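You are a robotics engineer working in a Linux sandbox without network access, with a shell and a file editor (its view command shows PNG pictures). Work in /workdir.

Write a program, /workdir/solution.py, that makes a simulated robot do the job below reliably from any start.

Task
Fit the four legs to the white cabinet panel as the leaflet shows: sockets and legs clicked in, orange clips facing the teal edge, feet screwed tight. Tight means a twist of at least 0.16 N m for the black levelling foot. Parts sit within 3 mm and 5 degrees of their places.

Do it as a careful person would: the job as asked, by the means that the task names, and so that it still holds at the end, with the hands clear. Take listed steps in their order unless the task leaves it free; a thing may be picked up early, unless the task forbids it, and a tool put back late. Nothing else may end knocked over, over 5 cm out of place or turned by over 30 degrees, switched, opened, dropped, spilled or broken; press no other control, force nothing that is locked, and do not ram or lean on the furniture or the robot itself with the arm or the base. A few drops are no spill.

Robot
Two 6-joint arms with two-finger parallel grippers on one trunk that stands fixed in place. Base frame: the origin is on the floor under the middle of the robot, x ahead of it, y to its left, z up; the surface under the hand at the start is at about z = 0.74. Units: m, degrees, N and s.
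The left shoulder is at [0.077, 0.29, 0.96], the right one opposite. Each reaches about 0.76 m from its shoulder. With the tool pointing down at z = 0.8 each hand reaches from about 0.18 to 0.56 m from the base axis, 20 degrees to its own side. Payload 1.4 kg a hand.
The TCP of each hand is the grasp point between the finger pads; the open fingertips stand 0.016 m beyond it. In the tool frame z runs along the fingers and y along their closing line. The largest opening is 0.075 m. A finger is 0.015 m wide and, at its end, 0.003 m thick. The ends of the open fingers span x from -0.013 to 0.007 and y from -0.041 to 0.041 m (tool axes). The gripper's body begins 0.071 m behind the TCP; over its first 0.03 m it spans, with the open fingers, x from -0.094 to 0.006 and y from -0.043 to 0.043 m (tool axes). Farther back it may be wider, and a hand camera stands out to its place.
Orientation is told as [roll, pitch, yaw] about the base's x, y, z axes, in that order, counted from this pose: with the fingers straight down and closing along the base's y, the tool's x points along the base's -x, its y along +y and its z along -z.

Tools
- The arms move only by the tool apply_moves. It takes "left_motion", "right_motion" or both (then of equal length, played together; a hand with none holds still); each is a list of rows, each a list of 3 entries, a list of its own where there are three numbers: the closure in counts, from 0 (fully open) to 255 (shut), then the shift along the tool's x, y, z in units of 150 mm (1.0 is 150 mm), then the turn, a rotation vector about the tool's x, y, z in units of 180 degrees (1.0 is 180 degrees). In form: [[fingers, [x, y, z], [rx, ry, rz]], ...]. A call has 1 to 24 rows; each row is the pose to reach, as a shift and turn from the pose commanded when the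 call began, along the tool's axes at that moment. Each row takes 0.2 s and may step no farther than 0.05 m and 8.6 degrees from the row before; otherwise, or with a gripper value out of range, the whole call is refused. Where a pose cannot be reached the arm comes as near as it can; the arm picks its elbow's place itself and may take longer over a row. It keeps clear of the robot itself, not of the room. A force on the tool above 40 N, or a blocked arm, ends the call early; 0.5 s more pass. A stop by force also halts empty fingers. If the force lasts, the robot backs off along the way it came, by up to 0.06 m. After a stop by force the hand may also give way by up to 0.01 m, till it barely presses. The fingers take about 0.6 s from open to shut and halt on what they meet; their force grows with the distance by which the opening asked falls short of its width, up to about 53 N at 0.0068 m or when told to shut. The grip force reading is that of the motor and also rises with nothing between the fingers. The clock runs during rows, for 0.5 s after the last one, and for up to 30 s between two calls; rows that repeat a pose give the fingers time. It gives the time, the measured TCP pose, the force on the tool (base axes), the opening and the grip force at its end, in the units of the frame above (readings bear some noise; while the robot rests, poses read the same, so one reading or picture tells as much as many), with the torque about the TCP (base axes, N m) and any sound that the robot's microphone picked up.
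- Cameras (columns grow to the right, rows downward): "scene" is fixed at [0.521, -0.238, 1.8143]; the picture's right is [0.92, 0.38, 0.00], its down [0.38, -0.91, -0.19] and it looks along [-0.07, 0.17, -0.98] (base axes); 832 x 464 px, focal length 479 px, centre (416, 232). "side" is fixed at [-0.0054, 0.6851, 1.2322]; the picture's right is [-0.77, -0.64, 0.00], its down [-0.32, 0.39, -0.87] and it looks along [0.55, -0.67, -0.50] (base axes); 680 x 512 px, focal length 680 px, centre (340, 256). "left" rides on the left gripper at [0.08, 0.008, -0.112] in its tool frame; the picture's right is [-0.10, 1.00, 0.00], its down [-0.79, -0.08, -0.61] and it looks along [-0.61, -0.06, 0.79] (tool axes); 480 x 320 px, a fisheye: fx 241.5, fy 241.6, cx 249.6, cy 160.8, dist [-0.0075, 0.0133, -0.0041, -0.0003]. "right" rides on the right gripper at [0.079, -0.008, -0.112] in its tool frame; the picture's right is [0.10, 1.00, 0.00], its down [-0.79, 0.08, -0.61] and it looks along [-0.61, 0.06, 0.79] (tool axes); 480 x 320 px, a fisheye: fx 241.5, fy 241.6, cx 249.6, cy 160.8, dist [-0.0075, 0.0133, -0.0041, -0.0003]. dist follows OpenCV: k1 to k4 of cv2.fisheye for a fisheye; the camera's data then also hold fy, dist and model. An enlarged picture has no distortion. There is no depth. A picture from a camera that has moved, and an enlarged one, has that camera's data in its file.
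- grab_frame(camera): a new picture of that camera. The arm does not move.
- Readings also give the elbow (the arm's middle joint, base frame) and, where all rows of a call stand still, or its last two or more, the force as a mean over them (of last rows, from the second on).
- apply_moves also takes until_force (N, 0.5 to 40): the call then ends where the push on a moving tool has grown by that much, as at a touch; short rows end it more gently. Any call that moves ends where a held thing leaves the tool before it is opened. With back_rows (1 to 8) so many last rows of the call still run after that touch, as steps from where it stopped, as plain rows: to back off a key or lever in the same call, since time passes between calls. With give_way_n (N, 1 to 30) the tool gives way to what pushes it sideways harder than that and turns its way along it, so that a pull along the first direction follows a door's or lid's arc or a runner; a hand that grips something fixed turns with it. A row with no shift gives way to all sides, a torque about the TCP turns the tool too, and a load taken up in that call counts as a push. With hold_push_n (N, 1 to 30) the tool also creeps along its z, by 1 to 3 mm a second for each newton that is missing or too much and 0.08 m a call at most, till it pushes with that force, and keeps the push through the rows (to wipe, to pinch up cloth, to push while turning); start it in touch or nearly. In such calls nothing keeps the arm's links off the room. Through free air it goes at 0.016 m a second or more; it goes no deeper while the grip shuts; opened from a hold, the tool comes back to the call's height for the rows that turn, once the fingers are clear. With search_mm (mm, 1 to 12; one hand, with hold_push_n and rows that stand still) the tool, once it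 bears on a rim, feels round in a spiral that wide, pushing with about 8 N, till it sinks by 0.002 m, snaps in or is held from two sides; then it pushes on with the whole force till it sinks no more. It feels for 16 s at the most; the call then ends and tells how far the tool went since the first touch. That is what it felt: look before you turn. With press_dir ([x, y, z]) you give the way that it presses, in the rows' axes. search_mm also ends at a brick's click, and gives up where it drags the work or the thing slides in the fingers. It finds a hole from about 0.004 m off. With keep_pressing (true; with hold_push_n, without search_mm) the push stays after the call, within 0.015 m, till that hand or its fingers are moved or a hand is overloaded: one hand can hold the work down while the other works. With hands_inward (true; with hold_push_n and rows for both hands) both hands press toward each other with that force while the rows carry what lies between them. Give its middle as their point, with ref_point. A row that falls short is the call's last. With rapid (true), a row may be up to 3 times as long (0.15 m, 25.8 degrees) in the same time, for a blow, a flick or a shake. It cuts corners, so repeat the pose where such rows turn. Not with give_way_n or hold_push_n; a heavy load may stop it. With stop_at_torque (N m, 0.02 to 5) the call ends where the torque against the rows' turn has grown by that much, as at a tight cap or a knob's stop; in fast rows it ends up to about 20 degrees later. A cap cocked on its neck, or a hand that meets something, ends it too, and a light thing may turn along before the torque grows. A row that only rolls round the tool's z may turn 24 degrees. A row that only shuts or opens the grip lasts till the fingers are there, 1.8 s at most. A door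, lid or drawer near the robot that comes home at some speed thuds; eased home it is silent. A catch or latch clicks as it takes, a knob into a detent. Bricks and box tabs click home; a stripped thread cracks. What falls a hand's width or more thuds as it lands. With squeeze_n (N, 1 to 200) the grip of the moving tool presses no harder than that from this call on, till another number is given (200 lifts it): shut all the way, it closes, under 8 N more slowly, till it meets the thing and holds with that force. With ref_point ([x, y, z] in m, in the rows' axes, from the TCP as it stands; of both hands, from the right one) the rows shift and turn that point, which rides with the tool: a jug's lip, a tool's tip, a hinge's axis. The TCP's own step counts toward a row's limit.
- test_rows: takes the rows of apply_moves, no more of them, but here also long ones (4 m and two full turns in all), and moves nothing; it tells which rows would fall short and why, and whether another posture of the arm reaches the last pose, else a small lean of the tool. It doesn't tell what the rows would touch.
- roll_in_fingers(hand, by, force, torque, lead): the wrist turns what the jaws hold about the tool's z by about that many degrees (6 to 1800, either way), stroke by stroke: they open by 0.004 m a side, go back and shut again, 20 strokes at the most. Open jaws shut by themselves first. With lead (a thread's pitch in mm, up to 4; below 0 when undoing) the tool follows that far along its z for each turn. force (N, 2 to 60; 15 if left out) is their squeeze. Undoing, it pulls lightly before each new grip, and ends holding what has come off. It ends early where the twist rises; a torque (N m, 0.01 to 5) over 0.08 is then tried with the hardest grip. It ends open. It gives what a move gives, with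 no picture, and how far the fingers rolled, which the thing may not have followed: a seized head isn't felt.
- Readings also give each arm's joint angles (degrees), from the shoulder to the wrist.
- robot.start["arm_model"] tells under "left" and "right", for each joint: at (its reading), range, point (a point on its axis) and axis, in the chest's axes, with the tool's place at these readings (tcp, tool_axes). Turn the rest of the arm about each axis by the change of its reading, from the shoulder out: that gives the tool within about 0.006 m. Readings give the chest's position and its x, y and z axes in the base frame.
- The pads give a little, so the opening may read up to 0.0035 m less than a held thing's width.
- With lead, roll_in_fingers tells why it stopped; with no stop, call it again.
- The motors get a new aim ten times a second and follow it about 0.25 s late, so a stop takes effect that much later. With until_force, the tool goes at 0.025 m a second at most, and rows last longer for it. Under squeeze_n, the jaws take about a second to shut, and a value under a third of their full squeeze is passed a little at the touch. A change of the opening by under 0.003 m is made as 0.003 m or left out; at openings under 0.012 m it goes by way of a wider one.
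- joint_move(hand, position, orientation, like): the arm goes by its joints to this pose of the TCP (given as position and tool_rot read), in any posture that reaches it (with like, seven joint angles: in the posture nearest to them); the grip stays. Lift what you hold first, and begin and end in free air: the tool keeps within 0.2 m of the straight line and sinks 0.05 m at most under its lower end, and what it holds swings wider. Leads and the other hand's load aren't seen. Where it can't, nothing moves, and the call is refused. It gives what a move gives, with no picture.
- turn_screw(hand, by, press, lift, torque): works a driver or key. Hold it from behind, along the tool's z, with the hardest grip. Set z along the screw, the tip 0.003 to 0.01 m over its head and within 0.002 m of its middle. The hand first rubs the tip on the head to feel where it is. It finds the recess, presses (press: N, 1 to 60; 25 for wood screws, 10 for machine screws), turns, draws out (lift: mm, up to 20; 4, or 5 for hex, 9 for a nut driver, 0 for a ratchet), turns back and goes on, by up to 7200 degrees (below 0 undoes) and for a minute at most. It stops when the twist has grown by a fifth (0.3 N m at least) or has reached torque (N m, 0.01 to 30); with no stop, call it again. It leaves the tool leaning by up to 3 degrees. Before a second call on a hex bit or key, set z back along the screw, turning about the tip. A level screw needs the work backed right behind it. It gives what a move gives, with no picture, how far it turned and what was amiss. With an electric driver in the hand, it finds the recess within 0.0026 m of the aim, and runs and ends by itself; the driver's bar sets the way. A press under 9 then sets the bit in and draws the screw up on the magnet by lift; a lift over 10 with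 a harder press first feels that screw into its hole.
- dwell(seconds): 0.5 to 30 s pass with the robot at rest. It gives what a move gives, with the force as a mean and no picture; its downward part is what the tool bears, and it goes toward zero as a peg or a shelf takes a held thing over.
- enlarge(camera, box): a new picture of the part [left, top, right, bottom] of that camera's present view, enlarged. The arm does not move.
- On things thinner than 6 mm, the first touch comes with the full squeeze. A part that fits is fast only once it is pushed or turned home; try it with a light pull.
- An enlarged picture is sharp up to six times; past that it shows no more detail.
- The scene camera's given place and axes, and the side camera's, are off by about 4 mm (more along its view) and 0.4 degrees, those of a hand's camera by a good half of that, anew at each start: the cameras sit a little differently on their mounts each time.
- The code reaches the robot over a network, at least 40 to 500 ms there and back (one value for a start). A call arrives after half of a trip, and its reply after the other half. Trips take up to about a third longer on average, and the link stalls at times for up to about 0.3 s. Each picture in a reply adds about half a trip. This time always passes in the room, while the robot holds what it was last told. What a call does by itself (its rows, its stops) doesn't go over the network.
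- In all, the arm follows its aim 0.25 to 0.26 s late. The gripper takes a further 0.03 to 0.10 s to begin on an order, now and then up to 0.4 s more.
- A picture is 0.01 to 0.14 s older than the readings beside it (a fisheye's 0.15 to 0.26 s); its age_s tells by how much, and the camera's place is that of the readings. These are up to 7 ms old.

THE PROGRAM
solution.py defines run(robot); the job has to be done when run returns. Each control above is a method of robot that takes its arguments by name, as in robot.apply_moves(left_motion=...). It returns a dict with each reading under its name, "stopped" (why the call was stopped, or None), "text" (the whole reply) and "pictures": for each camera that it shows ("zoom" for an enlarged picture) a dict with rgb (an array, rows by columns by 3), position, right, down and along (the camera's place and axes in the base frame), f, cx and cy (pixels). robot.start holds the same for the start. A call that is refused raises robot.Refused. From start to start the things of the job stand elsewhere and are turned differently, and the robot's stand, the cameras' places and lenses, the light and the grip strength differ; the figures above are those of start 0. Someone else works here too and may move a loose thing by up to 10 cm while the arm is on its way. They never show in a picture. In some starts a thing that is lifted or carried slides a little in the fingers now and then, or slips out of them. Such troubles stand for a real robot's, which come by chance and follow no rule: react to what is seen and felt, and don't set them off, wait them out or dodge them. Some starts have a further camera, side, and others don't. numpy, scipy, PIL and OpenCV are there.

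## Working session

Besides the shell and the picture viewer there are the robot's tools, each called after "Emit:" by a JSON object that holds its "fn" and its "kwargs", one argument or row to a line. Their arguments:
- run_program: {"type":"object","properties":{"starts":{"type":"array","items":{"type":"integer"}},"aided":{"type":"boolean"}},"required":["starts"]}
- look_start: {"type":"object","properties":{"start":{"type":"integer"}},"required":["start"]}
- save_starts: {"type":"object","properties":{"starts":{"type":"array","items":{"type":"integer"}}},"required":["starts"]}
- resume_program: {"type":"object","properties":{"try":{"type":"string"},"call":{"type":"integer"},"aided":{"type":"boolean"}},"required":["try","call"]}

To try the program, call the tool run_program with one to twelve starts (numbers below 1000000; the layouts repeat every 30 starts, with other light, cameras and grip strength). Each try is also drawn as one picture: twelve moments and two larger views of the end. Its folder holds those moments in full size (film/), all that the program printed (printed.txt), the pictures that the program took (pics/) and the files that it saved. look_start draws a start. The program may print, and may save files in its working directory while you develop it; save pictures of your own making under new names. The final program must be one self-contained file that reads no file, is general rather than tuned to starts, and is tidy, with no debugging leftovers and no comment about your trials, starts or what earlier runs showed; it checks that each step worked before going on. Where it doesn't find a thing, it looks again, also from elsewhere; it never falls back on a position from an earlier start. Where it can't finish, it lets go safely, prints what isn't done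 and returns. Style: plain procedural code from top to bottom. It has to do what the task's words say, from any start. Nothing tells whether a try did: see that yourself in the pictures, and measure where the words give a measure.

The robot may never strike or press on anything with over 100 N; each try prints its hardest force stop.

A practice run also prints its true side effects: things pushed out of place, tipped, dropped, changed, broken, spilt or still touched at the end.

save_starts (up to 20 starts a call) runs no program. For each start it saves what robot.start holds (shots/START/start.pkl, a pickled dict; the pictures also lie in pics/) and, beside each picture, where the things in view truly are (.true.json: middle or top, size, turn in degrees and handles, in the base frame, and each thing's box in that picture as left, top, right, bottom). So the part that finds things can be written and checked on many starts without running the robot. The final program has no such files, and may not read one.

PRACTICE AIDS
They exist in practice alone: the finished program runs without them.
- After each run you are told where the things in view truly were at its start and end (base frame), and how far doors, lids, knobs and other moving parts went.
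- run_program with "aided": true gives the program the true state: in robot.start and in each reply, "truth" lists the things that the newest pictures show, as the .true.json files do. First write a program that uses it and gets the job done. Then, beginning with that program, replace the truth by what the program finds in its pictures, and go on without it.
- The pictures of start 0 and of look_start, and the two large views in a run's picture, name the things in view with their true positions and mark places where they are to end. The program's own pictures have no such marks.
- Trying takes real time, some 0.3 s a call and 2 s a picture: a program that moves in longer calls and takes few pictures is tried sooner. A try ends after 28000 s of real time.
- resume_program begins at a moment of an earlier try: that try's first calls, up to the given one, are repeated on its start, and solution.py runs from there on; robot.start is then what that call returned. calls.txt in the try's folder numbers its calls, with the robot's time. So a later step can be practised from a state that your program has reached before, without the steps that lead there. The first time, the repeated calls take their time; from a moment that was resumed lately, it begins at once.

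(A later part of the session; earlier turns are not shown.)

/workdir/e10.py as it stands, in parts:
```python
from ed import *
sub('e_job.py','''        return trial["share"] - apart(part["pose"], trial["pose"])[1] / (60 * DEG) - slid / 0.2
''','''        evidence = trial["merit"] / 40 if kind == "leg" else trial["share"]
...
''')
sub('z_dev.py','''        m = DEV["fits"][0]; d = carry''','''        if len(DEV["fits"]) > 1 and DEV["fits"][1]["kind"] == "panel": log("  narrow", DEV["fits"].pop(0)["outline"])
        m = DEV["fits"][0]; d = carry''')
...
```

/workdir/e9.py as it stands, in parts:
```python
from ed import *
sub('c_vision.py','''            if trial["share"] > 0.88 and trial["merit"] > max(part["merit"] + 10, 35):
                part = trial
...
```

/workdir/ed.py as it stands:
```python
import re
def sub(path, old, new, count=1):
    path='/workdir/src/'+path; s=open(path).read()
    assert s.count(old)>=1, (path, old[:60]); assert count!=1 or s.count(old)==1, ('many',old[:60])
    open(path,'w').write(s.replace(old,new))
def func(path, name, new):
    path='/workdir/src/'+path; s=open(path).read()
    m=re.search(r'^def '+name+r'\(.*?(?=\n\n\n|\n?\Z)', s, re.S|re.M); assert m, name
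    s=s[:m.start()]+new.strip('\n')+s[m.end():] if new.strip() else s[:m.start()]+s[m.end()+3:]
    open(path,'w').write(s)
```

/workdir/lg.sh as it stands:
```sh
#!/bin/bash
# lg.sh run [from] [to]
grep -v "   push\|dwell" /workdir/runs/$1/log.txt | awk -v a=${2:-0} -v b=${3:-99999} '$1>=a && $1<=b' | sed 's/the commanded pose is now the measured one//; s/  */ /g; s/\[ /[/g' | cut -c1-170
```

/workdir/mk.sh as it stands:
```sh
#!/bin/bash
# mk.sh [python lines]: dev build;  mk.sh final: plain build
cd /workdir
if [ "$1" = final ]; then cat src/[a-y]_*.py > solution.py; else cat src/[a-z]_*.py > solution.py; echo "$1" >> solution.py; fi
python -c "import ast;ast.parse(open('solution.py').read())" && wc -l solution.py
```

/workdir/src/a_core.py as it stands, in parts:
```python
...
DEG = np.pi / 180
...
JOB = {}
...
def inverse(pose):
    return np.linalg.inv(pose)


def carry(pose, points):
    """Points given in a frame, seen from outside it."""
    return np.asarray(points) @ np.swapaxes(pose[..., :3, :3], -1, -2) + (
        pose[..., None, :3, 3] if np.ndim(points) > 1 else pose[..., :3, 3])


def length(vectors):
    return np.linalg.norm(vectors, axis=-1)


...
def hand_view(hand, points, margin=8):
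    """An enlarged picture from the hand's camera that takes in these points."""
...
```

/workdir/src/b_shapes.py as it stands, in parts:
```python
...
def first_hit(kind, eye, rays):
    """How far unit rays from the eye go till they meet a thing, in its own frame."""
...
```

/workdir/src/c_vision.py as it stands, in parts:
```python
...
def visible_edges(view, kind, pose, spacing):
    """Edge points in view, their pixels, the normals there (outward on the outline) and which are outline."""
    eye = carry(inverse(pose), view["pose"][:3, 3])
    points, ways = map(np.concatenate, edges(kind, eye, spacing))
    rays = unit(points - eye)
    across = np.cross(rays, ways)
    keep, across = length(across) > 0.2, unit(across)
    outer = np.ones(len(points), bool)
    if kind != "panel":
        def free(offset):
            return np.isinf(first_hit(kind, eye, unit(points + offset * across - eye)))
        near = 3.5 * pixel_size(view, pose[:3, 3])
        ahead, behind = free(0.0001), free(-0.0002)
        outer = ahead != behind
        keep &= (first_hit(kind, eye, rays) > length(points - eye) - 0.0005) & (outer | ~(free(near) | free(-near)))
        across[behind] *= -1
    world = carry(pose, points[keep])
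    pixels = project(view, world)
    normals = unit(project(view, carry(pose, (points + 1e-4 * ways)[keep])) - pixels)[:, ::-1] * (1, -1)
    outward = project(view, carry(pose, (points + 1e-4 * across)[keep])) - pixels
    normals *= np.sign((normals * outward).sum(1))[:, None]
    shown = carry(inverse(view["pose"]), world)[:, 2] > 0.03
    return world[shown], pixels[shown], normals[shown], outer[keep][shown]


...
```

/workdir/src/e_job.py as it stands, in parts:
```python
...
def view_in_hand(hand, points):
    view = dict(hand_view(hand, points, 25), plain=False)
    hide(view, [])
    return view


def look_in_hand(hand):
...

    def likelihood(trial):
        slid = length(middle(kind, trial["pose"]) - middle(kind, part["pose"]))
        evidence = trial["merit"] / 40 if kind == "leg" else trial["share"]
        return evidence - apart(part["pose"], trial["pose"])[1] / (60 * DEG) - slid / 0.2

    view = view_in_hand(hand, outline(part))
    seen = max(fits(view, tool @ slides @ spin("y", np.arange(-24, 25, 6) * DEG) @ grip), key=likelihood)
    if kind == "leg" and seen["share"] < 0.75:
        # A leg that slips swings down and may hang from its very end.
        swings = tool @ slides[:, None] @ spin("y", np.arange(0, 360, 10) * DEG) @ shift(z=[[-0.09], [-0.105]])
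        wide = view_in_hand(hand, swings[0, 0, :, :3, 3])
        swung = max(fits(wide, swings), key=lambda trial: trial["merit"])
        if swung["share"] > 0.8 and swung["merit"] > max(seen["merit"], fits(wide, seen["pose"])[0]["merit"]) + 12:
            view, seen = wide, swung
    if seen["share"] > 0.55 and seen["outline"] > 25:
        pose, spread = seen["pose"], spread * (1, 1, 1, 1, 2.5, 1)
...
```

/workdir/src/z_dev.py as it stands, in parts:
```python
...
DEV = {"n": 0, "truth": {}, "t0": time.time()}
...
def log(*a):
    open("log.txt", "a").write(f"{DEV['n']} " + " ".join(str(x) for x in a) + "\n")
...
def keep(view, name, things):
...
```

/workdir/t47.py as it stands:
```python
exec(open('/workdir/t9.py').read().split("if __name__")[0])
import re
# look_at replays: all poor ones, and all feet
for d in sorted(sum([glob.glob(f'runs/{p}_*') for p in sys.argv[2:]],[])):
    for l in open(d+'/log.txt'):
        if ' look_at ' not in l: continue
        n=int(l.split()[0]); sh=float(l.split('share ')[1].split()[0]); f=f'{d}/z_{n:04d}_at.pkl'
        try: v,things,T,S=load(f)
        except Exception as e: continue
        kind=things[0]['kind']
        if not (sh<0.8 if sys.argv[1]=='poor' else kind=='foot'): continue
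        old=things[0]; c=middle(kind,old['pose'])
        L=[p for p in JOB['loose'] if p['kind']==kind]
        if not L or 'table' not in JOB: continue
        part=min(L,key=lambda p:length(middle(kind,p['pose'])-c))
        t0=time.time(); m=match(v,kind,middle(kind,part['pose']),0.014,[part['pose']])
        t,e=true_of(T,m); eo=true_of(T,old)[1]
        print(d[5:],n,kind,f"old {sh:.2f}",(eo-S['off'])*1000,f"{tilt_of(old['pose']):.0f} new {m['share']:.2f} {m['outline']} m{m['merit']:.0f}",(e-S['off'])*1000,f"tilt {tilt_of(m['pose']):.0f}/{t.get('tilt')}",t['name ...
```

View /tmp/a.png

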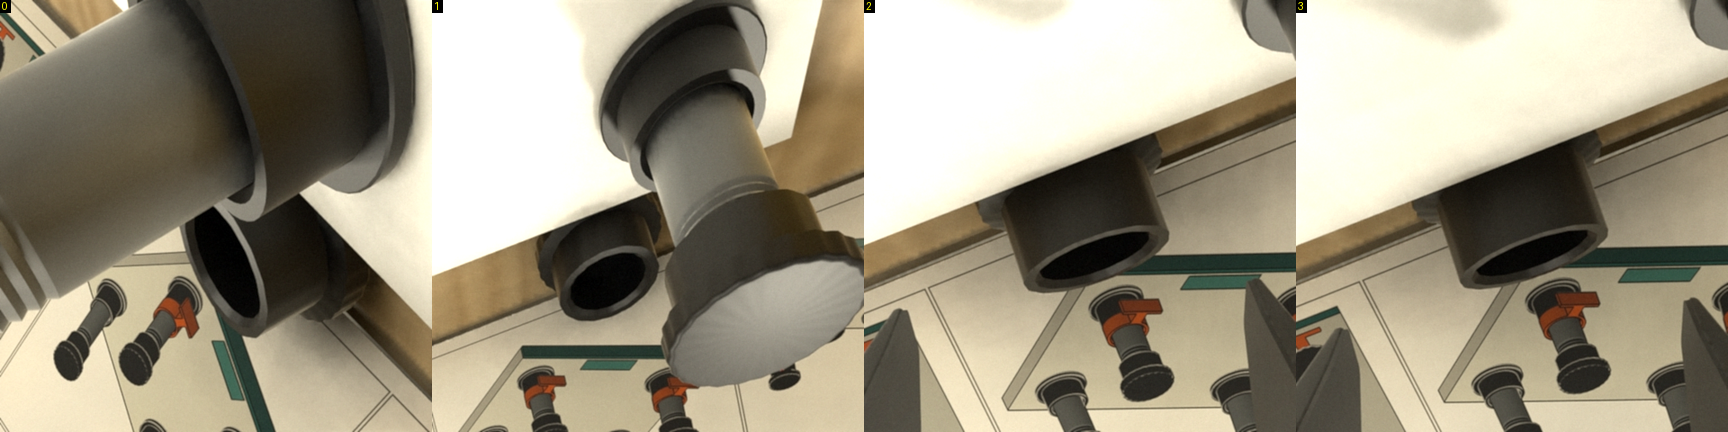

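```bash
cd /workdir && python - <<'E'
from ed import *
sub('c_vision.py','''        across[behind] *= -1
''','''        across[behind] *= -1
        on_panel = inverse(JOB["panel"]["pose"]) @ pose
        blocked = first_hit("panel", carry(on_panel, eye), rays @ on_panel[:3, :3].T)
        keep &= (blocked < 0) | (blocked > length(points - eye) - 0.01)
''')
E
python t47.py poor 052 | sed 's/  */ /g; s/\[ /[/g'
```

```text
052_start203 248 leg old 0.73 [4.5 -5. 3.9] 91 new 0.88 153 m66 [1.1 -3.1 6.6] tilt 89/90 leg 0s
052_start203 281 leg old 0.78 [10.8 -3.2 1.8] 90 new 0.91 111 m46 [11. -0.5 4.3] tilt 89/90 leg 0s
052_start203 398 leg old 0.39 [24.5 31. -0.5] 92 new 0.39 129 m-8 [22.1 28.3 -0.5] tilt 92/90 leg 1s
052_start203 407 leg old 0.75 [-2.7 0.1 1.2] 89 new 0.80 155 m54 [-2.9 -0.3 1.8] tilt 89/90 leg 0s
052_start203 862 foot old 0.44 [6.3 1.9 3.7] 73 new 0.52 68 m4 [4.9 -4.3 -3.2] tilt 0/172 foot 1s
052_start203 1174 foot old 0.60 [9.7 -1.8 2.9] 178 new 0.70 109 m24 [7.9 -2.2 4.4] tilt 178/180 foot 1s
052_start203 1199 foot old 0.37 [9.4 -0.2 9.2] 74 new 0.53 98 m-9 [8.6 -0.7 3.9] tilt 177/180 foot 0s
052_start203 1212 foot old 0.25 [13.3 7.3 8.3] 68 new 0.51 103 m-12 [18. -4.6 0.8] tilt 178/180 foot 0s
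052_start203 1229 foot old 0.37 [11.1 0.6 8.1] 75 new 0.35 64 m-10 [-1.3 7.1 8.2] tilt 69/180 foot 1s
052_start203 1242 foot old 0.38 [13.2 1.1 8.4] 74 new 0.52 99 m-10 [14.8 -2.9 1.5] tilt 178/180 foot 1s
052_start203 1254 foot old 0.40 [17. 0.4 7.7] 74 new 0.52 103 m-11 [21.5 -4.1 0.3] tilt 177/180 foot 0s
052_start203 1268 foot old 0.33 [11.3 0.6 8.9] 74 new 0.51 99 m-14 [11.1 -2.7 3.4] tilt 178/180 foot 1s
052_start204 391 leg old 0.52 [4.3 0.5 -1.4] 90 new 0.55 121 m7 [5. 0.4 -2.1] tilt 91/90 leg 1s
052_start207 344 leg old 0.77 [0.2 0.2 1.2] 89 new 0.80 141 m41 [1. 0.8 1.9] tilt 88/90 leg 1s
052_start209 135 socket old 0.00 [32.5 -82.1 -0. ] 29 new 0.00 86 m-62 [35.6 -82.1 -0.1] tilt 29/19 socket 1s
052_start209 254 leg old 0.72 [-3.4 2.8 0.4] 91 new 0.70 154 m38 [-5.2 3. 1.4] tilt 89/90 leg 1s
052_start217 247 leg old 0.64 [-5.2 1.2 3.4] 90 new 0.87 155 m60 [-3.4 0.6 2.8] tilt 91/90 leg 0s
```

```bash
cd /workdir && sed -n 314,319p runs/052_start204/calls.txt | cut -c1-100; ./mk.sh '
DEV["resume"]="/workdir/runs/052_start204/z_0317_hand.pkl"
def script():
    ARM["right"]["held"]["grip"] = pickle.load(open("/workdir/runs/052_start204/z_0307_hand.pkl","rb"))[-1]["ARM"]["right"]["held"]["grip"]
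    JOB["setbacks"] = 0
    try: insert("right", 3)
    except Setback as e: print(e)
    persist(fit_part, "leg", 3)
DEV["script"]=script'
```

```text
314 532.3 s enlarge
315 534.0 s dwell
316 534.1 s enlarge
317 535.7 s dwell
318 536.4 s enlarge
319 538.1 s dwell
2269 solution.py
```

Emit:
{"fn": "resume_program", "kwargs": {
  "try": "052_start204",
  "call": 317,
  "aided": true
}}

```text
start 204: the program crashed; ended at 536 s after 1 calls; force stops 0; side effects: leg tube is still touched; picture: runs/055_start204/film.png
truly, at the start (base frame, m): white cabinet panel middle [0.537, 0.077, 0.749], turned -85.0 degrees; orange plinth clip middle [0.654, 0.431, 0.748], turned -169.0 degrees; orange plinth clip middle [0.606, -0.271, 0.748], turned 106.0 degrees; black leg socket middle [0.346, 0.145, 0.76], turned -59.0 degrees; grey cabinet leg middle [0.752, 0.323, 0.756], turned -99.0 degrees; black levelling foot middle [0.339, 0.26, 0.757], turned -73.0 degrees; black leg socket middle [0.301, -0.252, 0.76], turned -127.0 degrees; grey cabinet leg middle [0.323, -0.133, 0.756], turned 83.0 degrees; black levelling foot middle [0.338, -0.033, 0.757], turned -101.0 degrees; black leg socket middle [0.31, 0.367, 0.76], turned 68.0 degrees; grey cabinet leg middle [0.41, 0.396, 0.756], turned -7.0 degrees; black levelling foot middle [0.543, 0.422, 0.757], turned -54.0 degrees; black leg socket middle [0.737, -0.243, 0.76], turned 177.0 degrees; grey cabinet leg middle [0.402, -0.243, 0.756], turned 61.0 degrees; black levelling foot middle [0.518, -0.291, 0.757], turned -3.0 degrees; socket rack middle [0.535, -0.147, 0.748], turned -90.0 degrees
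truly, at the end (base frame, m): white cabinet panel middle [0.535, 0.076, 0.749], turned -85.0 degrees; orange plinth clip middle [0.654, 0.431, 0.748], turned -169.0 degrees; orange plinth clip middle [0.606, -0.271, 0.748], turned 106.0 degrees; black leg socket middle [0.604, 0.187, 0.766], turned -134.0 degrees; grey cabinet leg middle [0.752, 0.323, 0.756], turned -99.0 degrees; black levelling foot middle [0.339, 0.26, 0.757], turned -73.0 degrees; black leg socket middle [0.473, -0.035, 0.766], turned -163.0 degrees; grey cabinet leg middle [0.622, -0.022, 0.813], turned -118.0 degrees; black levelling foot middle [0.338, -0.033, 0.757], turned -101.0 degrees; black leg socket middle [0.455, 0.174, 0.766], turned -63.0 degrees; grey cabinet leg middle [0.604, 0.187, 0.813], turned -126.0 degrees; black levelling foot middle [0.543, 0.422, 0.757], turned -54.0 degrees; black leg socket middle [0.622, -0.022, 0.766], turned -96.0 degrees; grey cabinet leg middle [0.514, -0.067, 0.899], turned 47.0 degrees; black levelling foot middle [0.518, -0.291, 0.757], turned -3.0 degrees; socket rack middle [0.535, -0.147, 0.748], turned -90.0 degrees
Traceback (most recent call last):
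  File "solution.py", line 2100, in <lambda>
    globals()[name] = lambda *a, **k: f(old, *a, **k)
                                      ~^^^^^^^^^^^^^^
  File "solution.py", line 2254, in _
    if "script" in DEV: return DEV["script"]()
                               ~~~~~~~~~~~~~^^
  File "solution.py", line 2266, in script
    try: insert("right", 3)
         ~~~~~~^^^^^^^^^^^^
  File "solution.py", line 1734, in insert
    look_in_hand(hand)
    ~~~~~~~~~~~~^^^^^^
  File "solution.py", line 2100, in <lambda>
    globals()[name] = lambda *a, **k: f(old, *a, **k)
                                      ~^^^^^^^^^^^^^^
  File "solution.py", line 2172, in _
    keep(DEV["view"], "hand", [m]); return r
    ~~~~^^^^^^^^^^^^^^^^^^^^^^^^^^
  File "solution.py", line 2128, in keep
    v = {k: x for k, x in view.items() if k not in ("grey", "panel", "clip")}; v["rgb"] = v["rgb"].astype(np.uint8); v["open"] = v["open"].astype(np.uint8)
                                                                                                                                 ~^^^^^^^^
KeyError: 'open'
```

```bash
cd /workdir && python - <<'E'
from ed import *
sub('e_job.py','''    view = dict(hand_view(hand, points, 25), plain=False)
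''','''    view = hand_view(hand, points, 25)
    view["plain"] = False
''')
E
./mk.sh '
DEV["resume"]="/workdir/runs/052_start204/z_0317_hand.pkl"
def script():
    ARM["right"]["held"]["grip"] = pickle.load(open("/workdir/runs/052_start204/z_0307_hand.pkl","rb"))[-1]["ARM"]["right"]["held"]["grip"]
    JOB["setbacks"] = 0
    try: insert("right", 3)
    except Setback as e: print(e)
    persist(fit_part, "leg", 3)
DEV["script"]=script'
```

```text
2270 solution.py
```

Emit:
{"fn": "resume_program", "kwargs": {
  "try": "052_start204",
  "call": 317,
  "aided": true
}}

```text
start 204: the program ran to its end; ended at 886 s after 187 calls; force stops 0; side effects: none; picture: runs/056_start204/film.png
truly, at the start (base frame, m): white cabinet panel middle [0.537, 0.077, 0.749], turned -85.0 degrees; orange plinth clip middle [0.654, 0.431, 0.748], turned -169.0 degrees; orange plinth clip middle [0.606, -0.271, 0.748], turned 106.0 degrees; black leg socket middle [0.346, 0.145, 0.76], turned -59.0 degrees; grey cabinet leg middle [0.752, 0.323, 0.756], turned -99.0 degrees; black levelling foot middle [0.339, 0.26, 0.757], turned -73.0 degrees; black leg socket middle [0.301, -0.252, 0.76], turned -127.0 degrees; grey cabinet leg middle [0.323, -0.133, 0.756], turned 83.0 degrees; black levelling foot middle [0.338, -0.033, 0.757], turned -101.0 degrees; black leg socket middle [0.31, 0.367, 0.76], turned 68.0 degrees; grey cabinet leg middle [0.41, 0.396, 0.756], turned -7.0 degrees; black levelling foot middle [0.543, 0.422, 0.757], turned -54.0 degrees; black leg socket middle [0.737, -0.243, 0.76], turned 177.0 degrees; grey cabinet leg middle [0.402, -0.243, 0.756], turned 61.0 degrees; black levelling foot middle [0.518, -0.291, 0.757],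 turned -3.0 degrees; socket rack middle [0.535, -0.147, 0.748], turned -90.0 degrees
truly, at the end (base frame, m): white cabinet panel middle [0.535, 0.076, 0.749], turned -85.0 degrees; orange plinth clip middle [0.654, 0.431, 0.748], turned -169.0 degrees; orange plinth clip middle [0.606, -0.271, 0.748], turned 106.0 degrees; black leg socket middle [0.604, 0.187, 0.766], turned -134.0 degrees; grey cabinet leg middle [0.472, -0.035, 0.813], turned 76.0 degrees; black levelling foot middle [0.339, 0.26, 0.757], turned -73.0 degrees; black leg socket middle [0.472, -0.035, 0.766], turned -162.0 degrees; grey cabinet leg middle [0.622, -0.022, 0.813], turned -118.0 degrees; black levelling foot middle [0.338, -0.033, 0.757], turned -101.0 degrees; black leg socket middle [0.455, 0.175, 0.766], turned -63.0 degrees; grey cabinet leg middle [0.604, 0.187, 0.813], turned -126.0 degrees; black levelling foot middle [0.543, 0.422, 0.757], turned -54.0 degrees; black leg socket middle [0.622, -0.022, 0.766], turned -96.0 degrees; grey cabinet leg middle [0.528, -0.104, 0.756], turned 88.0 degrees; black levelling foot middle [0.518, -0.291, 0.757], turned -3.0 degrees; socket rack middle [0.535, -0.154, 0.748], turned -93.0 degrees
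345 Setback: the leg does not stand in its place.
358 Setback: the leg does not stand in its place.
```

```bash
cd /workdir && ./lg.sh 056_start204 | head -40
```

```text
318 in_hand share 0.77 found 62 moved [-9.8 0.6 -0.4] [-0.4 -4.9 -1. ] err[-47.1 34.1 -43.5] tilt 6/93
321 in_hand share 0.84 found 66 moved [-11.3 -0.6 -1. ] [-0.2 -3. -0.8] err[-49.8 30.2 -58.2] tilt 4/97
323 narrow 1
323 at_hole share 1.00 found 72 moved [-4. -1.9 -0.2] [-0.1 0.3 -0.1] | socket 0.33 3 top [-0.3 -0. 0. ] tilt 0.1
326 enters True [-2.5 -2.9 -29.1] tilt 76
327 sinks True [-1. -0.7 -0.2]
329 ! ['heard: thud']
340 survey ccffffl panel [530.4 80.5] -175.1 off [-7.6 4.3 0. ]
340 STEP ('leg', 3) t 29
345 at_hole share 0.91 found 116 moved [-0.2 -0.3 -0.2] [-0.1 0.1 -0.2] | leg 0.32 154 top [0. -1.3 2.1] tilt 1.5
345 PRINT Setback: the leg does not stand in its place.
345 via persist > fit_part > click_leg > look_at_hole > see_fitted
354 survey ccffffl panel [530.4 80.5] -175.1 off [-7.6 4.3 0. ]
354 STEP ('leg', 3) t 48
358 at_hole share 0.92 found 136 moved [0.1 -0.2 0.2] [-0.2 0.2 -0.1] | leg 0.24 153 top [0.1 0.4 -1.4] tilt 0.3
358 PRINT Setback: the leg does not stand in its place.
358 via persist > fit_part > click_leg > look_at_hole > see_fitted
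367 survey ccffffl panel [530.4 80.5] -175.1 off [-7.6 4.3 0. ]
367 STEP ('leg', 3) t 64
371 search []
378 search []
381 search []
386 search [('leg', [516.0, -74.0, 774.0], np.float64(0.75))]
392 search []
397 search [('leg', [518.0, -64.0, 775.0], np.float64(0.66))]
403 search []
406 search []
413 search []
418 search []
424 search [('leg', [515.0, -75.0, 776.0], np.float64(0.65)), ('leg', [527.0, -63.0, 753.0], np.float64(0.78))]
430 search []
433 search []
436 search []
436 plan left 5.6 [744. 327.7 754.7] tilt 88 
440 look_at share 0.92 found 113 moved [6.6 -0.8 1.1] 2deg err[6.2 -0.3 -0.2] tilt 90/90
447 shut 0.0309 tilt 52
450 in_hand share 1.00 found 29 moved [0.9 -0.4 -2.9] [0.4 -1.1 0.3] err[1.6 2.8 2. ] tilt 91/90
454 in_hand share 1.00 found 33 moved [-2.2 -0.1 1.8] [0.1 -1.5 0.1] err[1.5 0.2 -2.2] tilt 2/1
455 at_hole share 0.73 found 31 moved [0.5 -1.6 0.1] [-0. -0. 0.] | socket 0.94 17 top [-0.2 -0.4 0.1] tilt 0.2
458 enters True [-0.8 1.2 -4.5] tilt 40
```

```bash
cd /workdir && python - <<'E'
from ed import *
sub('e_job.py','''    if kind == "leg" and seen["share"] < 0.75:''','''    if kind == "leg" and seen["share"] < 0.95:''')
sub('z_dev.py','''    keep(DEV["view"], "hand", [m]); return r''','''    if len(DEV["fits"]) > 300:
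        w = max(DEV["fits"][45:405], key=lambda f: f["merit"]); log("     wide", f"{w['share']:.2f} {w['outline']} m{w['merit']:.0f} swing {np.arccos(w['pose'][:3,2]@before['pose'][:3,2])/DEG:.0f} near m{max(f['merit'] for f in DEV['fits'][:45]):.0f} m{DEV['fits'][405]['merit'] if len(DEV['fits']) > 405 else 0:.0f}")
    keep(DEV["view"], "hand", [m]); return r''')
E
./mk.sh '
DEV["resume"]="/workdir/runs/052_start204/z_0317_hand.pkl"
def script():
    ARM["right"]["held"]["grip"] = pickle.load(open("/workdir/runs/052_start204/z_0307_hand.pkl","rb"))[-1]["ARM"]["right"]["held"]["grip"]
    JOB["setbacks"] = 0
    try: insert("right", 3)
    except Setback as e: print(e)
    persist(fit_part, "leg", 3)
DEV["script"]=script'
```

```text
2272 solution.py
```

Emit:
{"fn": "resume_program", "kwargs": {
  "try": "052_start204",
  "call": 317,
  "aided": true
}}

```text
start 204: the program ran to its end; ended at 602 s after 36 calls; force stops 0; side effects: none; picture: runs/057_start204/film.png
truly, at the start (base frame, m): white cabinet panel middle [0.537, 0.077, 0.749], turned -85.0 degrees; orange plinth clip middle [0.654, 0.431, 0.748], turned -169.0 degrees; orange plinth clip middle [0.606, -0.271, 0.748], turned 106.0 degrees; black leg socket middle [0.346, 0.145, 0.76], turned -59.0 degrees; grey cabinet leg middle [0.752, 0.323, 0.756], turned -99.0 degrees; black levelling foot middle [0.339, 0.26, 0.757], turned -73.0 degrees; black leg socket middle [0.301, -0.252, 0.76], turned -127.0 degrees; grey cabinet leg middle [0.323, -0.133, 0.756], turned 83.0 degrees; black levelling foot middle [0.338, -0.033, 0.757], turned -101.0 degrees; black leg socket middle [0.31, 0.367, 0.76], turned 68.0 degrees; grey cabinet leg middle [0.41, 0.396, 0.756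], turned -7.0 degrees; black levelling foot middle [0.543, 0.422, 0.757], turned -54.0 degrees; black leg socket middle [0.737, -0.243, 0.76], turned 177.0 degrees; grey cabinet leg middle [0.402, -0.243, 0.756], turned 61.0 degrees; black levelling foot middle [0.518, -0.291, 0.757], turned -3.0 degrees; socket rack middle [0.535, -0.147, 0.748], turned -90.0 degrees
truly, at the end (base frame, m): white cabinet panel middle [0.535, 0.076, 0.749], turned -85.0 degrees; orange plinth clip middle [0.654, 0.431, 0.748], turned -169.0 degrees; orange plinth clip middle [0.606, -0.271, 0.748], turned 106.0 degrees; black leg socket middle [0.604, 0.187, 0.766], turned -134.0 degrees; grey cabinet leg middle [0.752, 0.323, 0.756], turned -99.0 degrees; black levelling foot middle [0.339, 0.26, 0.757], turned -73.0 degrees; black leg socket middle [0.472, -0.035, 0.766], turned -163.0 degrees; grey cabinet leg middle [0.622, -0.022, 0.813], turned -118.0 degrees; black levelling foot middle [0.338, -0.033, 0.757], turned -101.0 degrees; black leg socket middle [0.455, 0.174, 0.766], turned -63.0 degrees; grey cabinet leg middle [0.604, 0.187, 0.813], turned -126.0 degrees; black levelling foot middle [0.543, 0.422, 0.757], turned -54.0 degrees; black leg socket middle [0.622, -0.022, 0.766], turned -96.0 degrees; grey cabinet leg middle [0.472, -0.035, 0.813], turned 19.0 degrees; black levelling foot middle [0.518, -0.291, 0.757], turned -3.0 degrees; socket rack middle [0.535, -0.147, 0.748], turned -90.0 degrees
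```

```bash
cd /workdir && ./lg.sh 057_start204 | head -30
```

```text
319 in_hand share 1.00 found 127 moved [49.9 5.3 34.1] [65.1 -5.4 -163.6] err[-4.5 -1.5 -2.2] tilt 91/93
319 wide 0.94 127 m52 swing 90 near m21 m13
323 in_hand share 0.86 found 128 moved [-0.3 -0.6 -0.4] [0.3 -0.3 -0.1] err[-2. -1.2 -1.1] tilt 1/2
323 wide 0.80 125 m44 swing 2 near m52 m53
324 at_hole share 1.00 found 127 moved [-1.9 -1.1 -1. ] [0. 0.1 -0.2] | socket 1.00 79 top [0.2 0.9 2. ] tilt 0.5
329 enters True [-0.3 -0.4 -3.9] tilt 25
330 sinks True [-1.1 3.2 -1. ]
342 survey ccffffl panel [530.4 80.5] -175.1 off [-7.6 4.2 0. ]
342 STEP ('leg', 3) t 54
347 at_hole share 1.00 found 102 moved [0.1 -0.1 0.2] [-0.1 0.2 -0.1] | leg 0.89 153 top [3. 0.8 2.4] tilt 2.9
351 ! ['heard: snap']
351 pressed [-3.2 -0.9 -4.5] tilt 20
353 END t 69
```

```bash
cd /workdir && ./mk.sh '' && rm -rf src_058 && cp -r src src_058 && df -h /workdir | tail -1
```

```text
2264 solution.py
/dev/vda        252G   11G   71G  13% /
```

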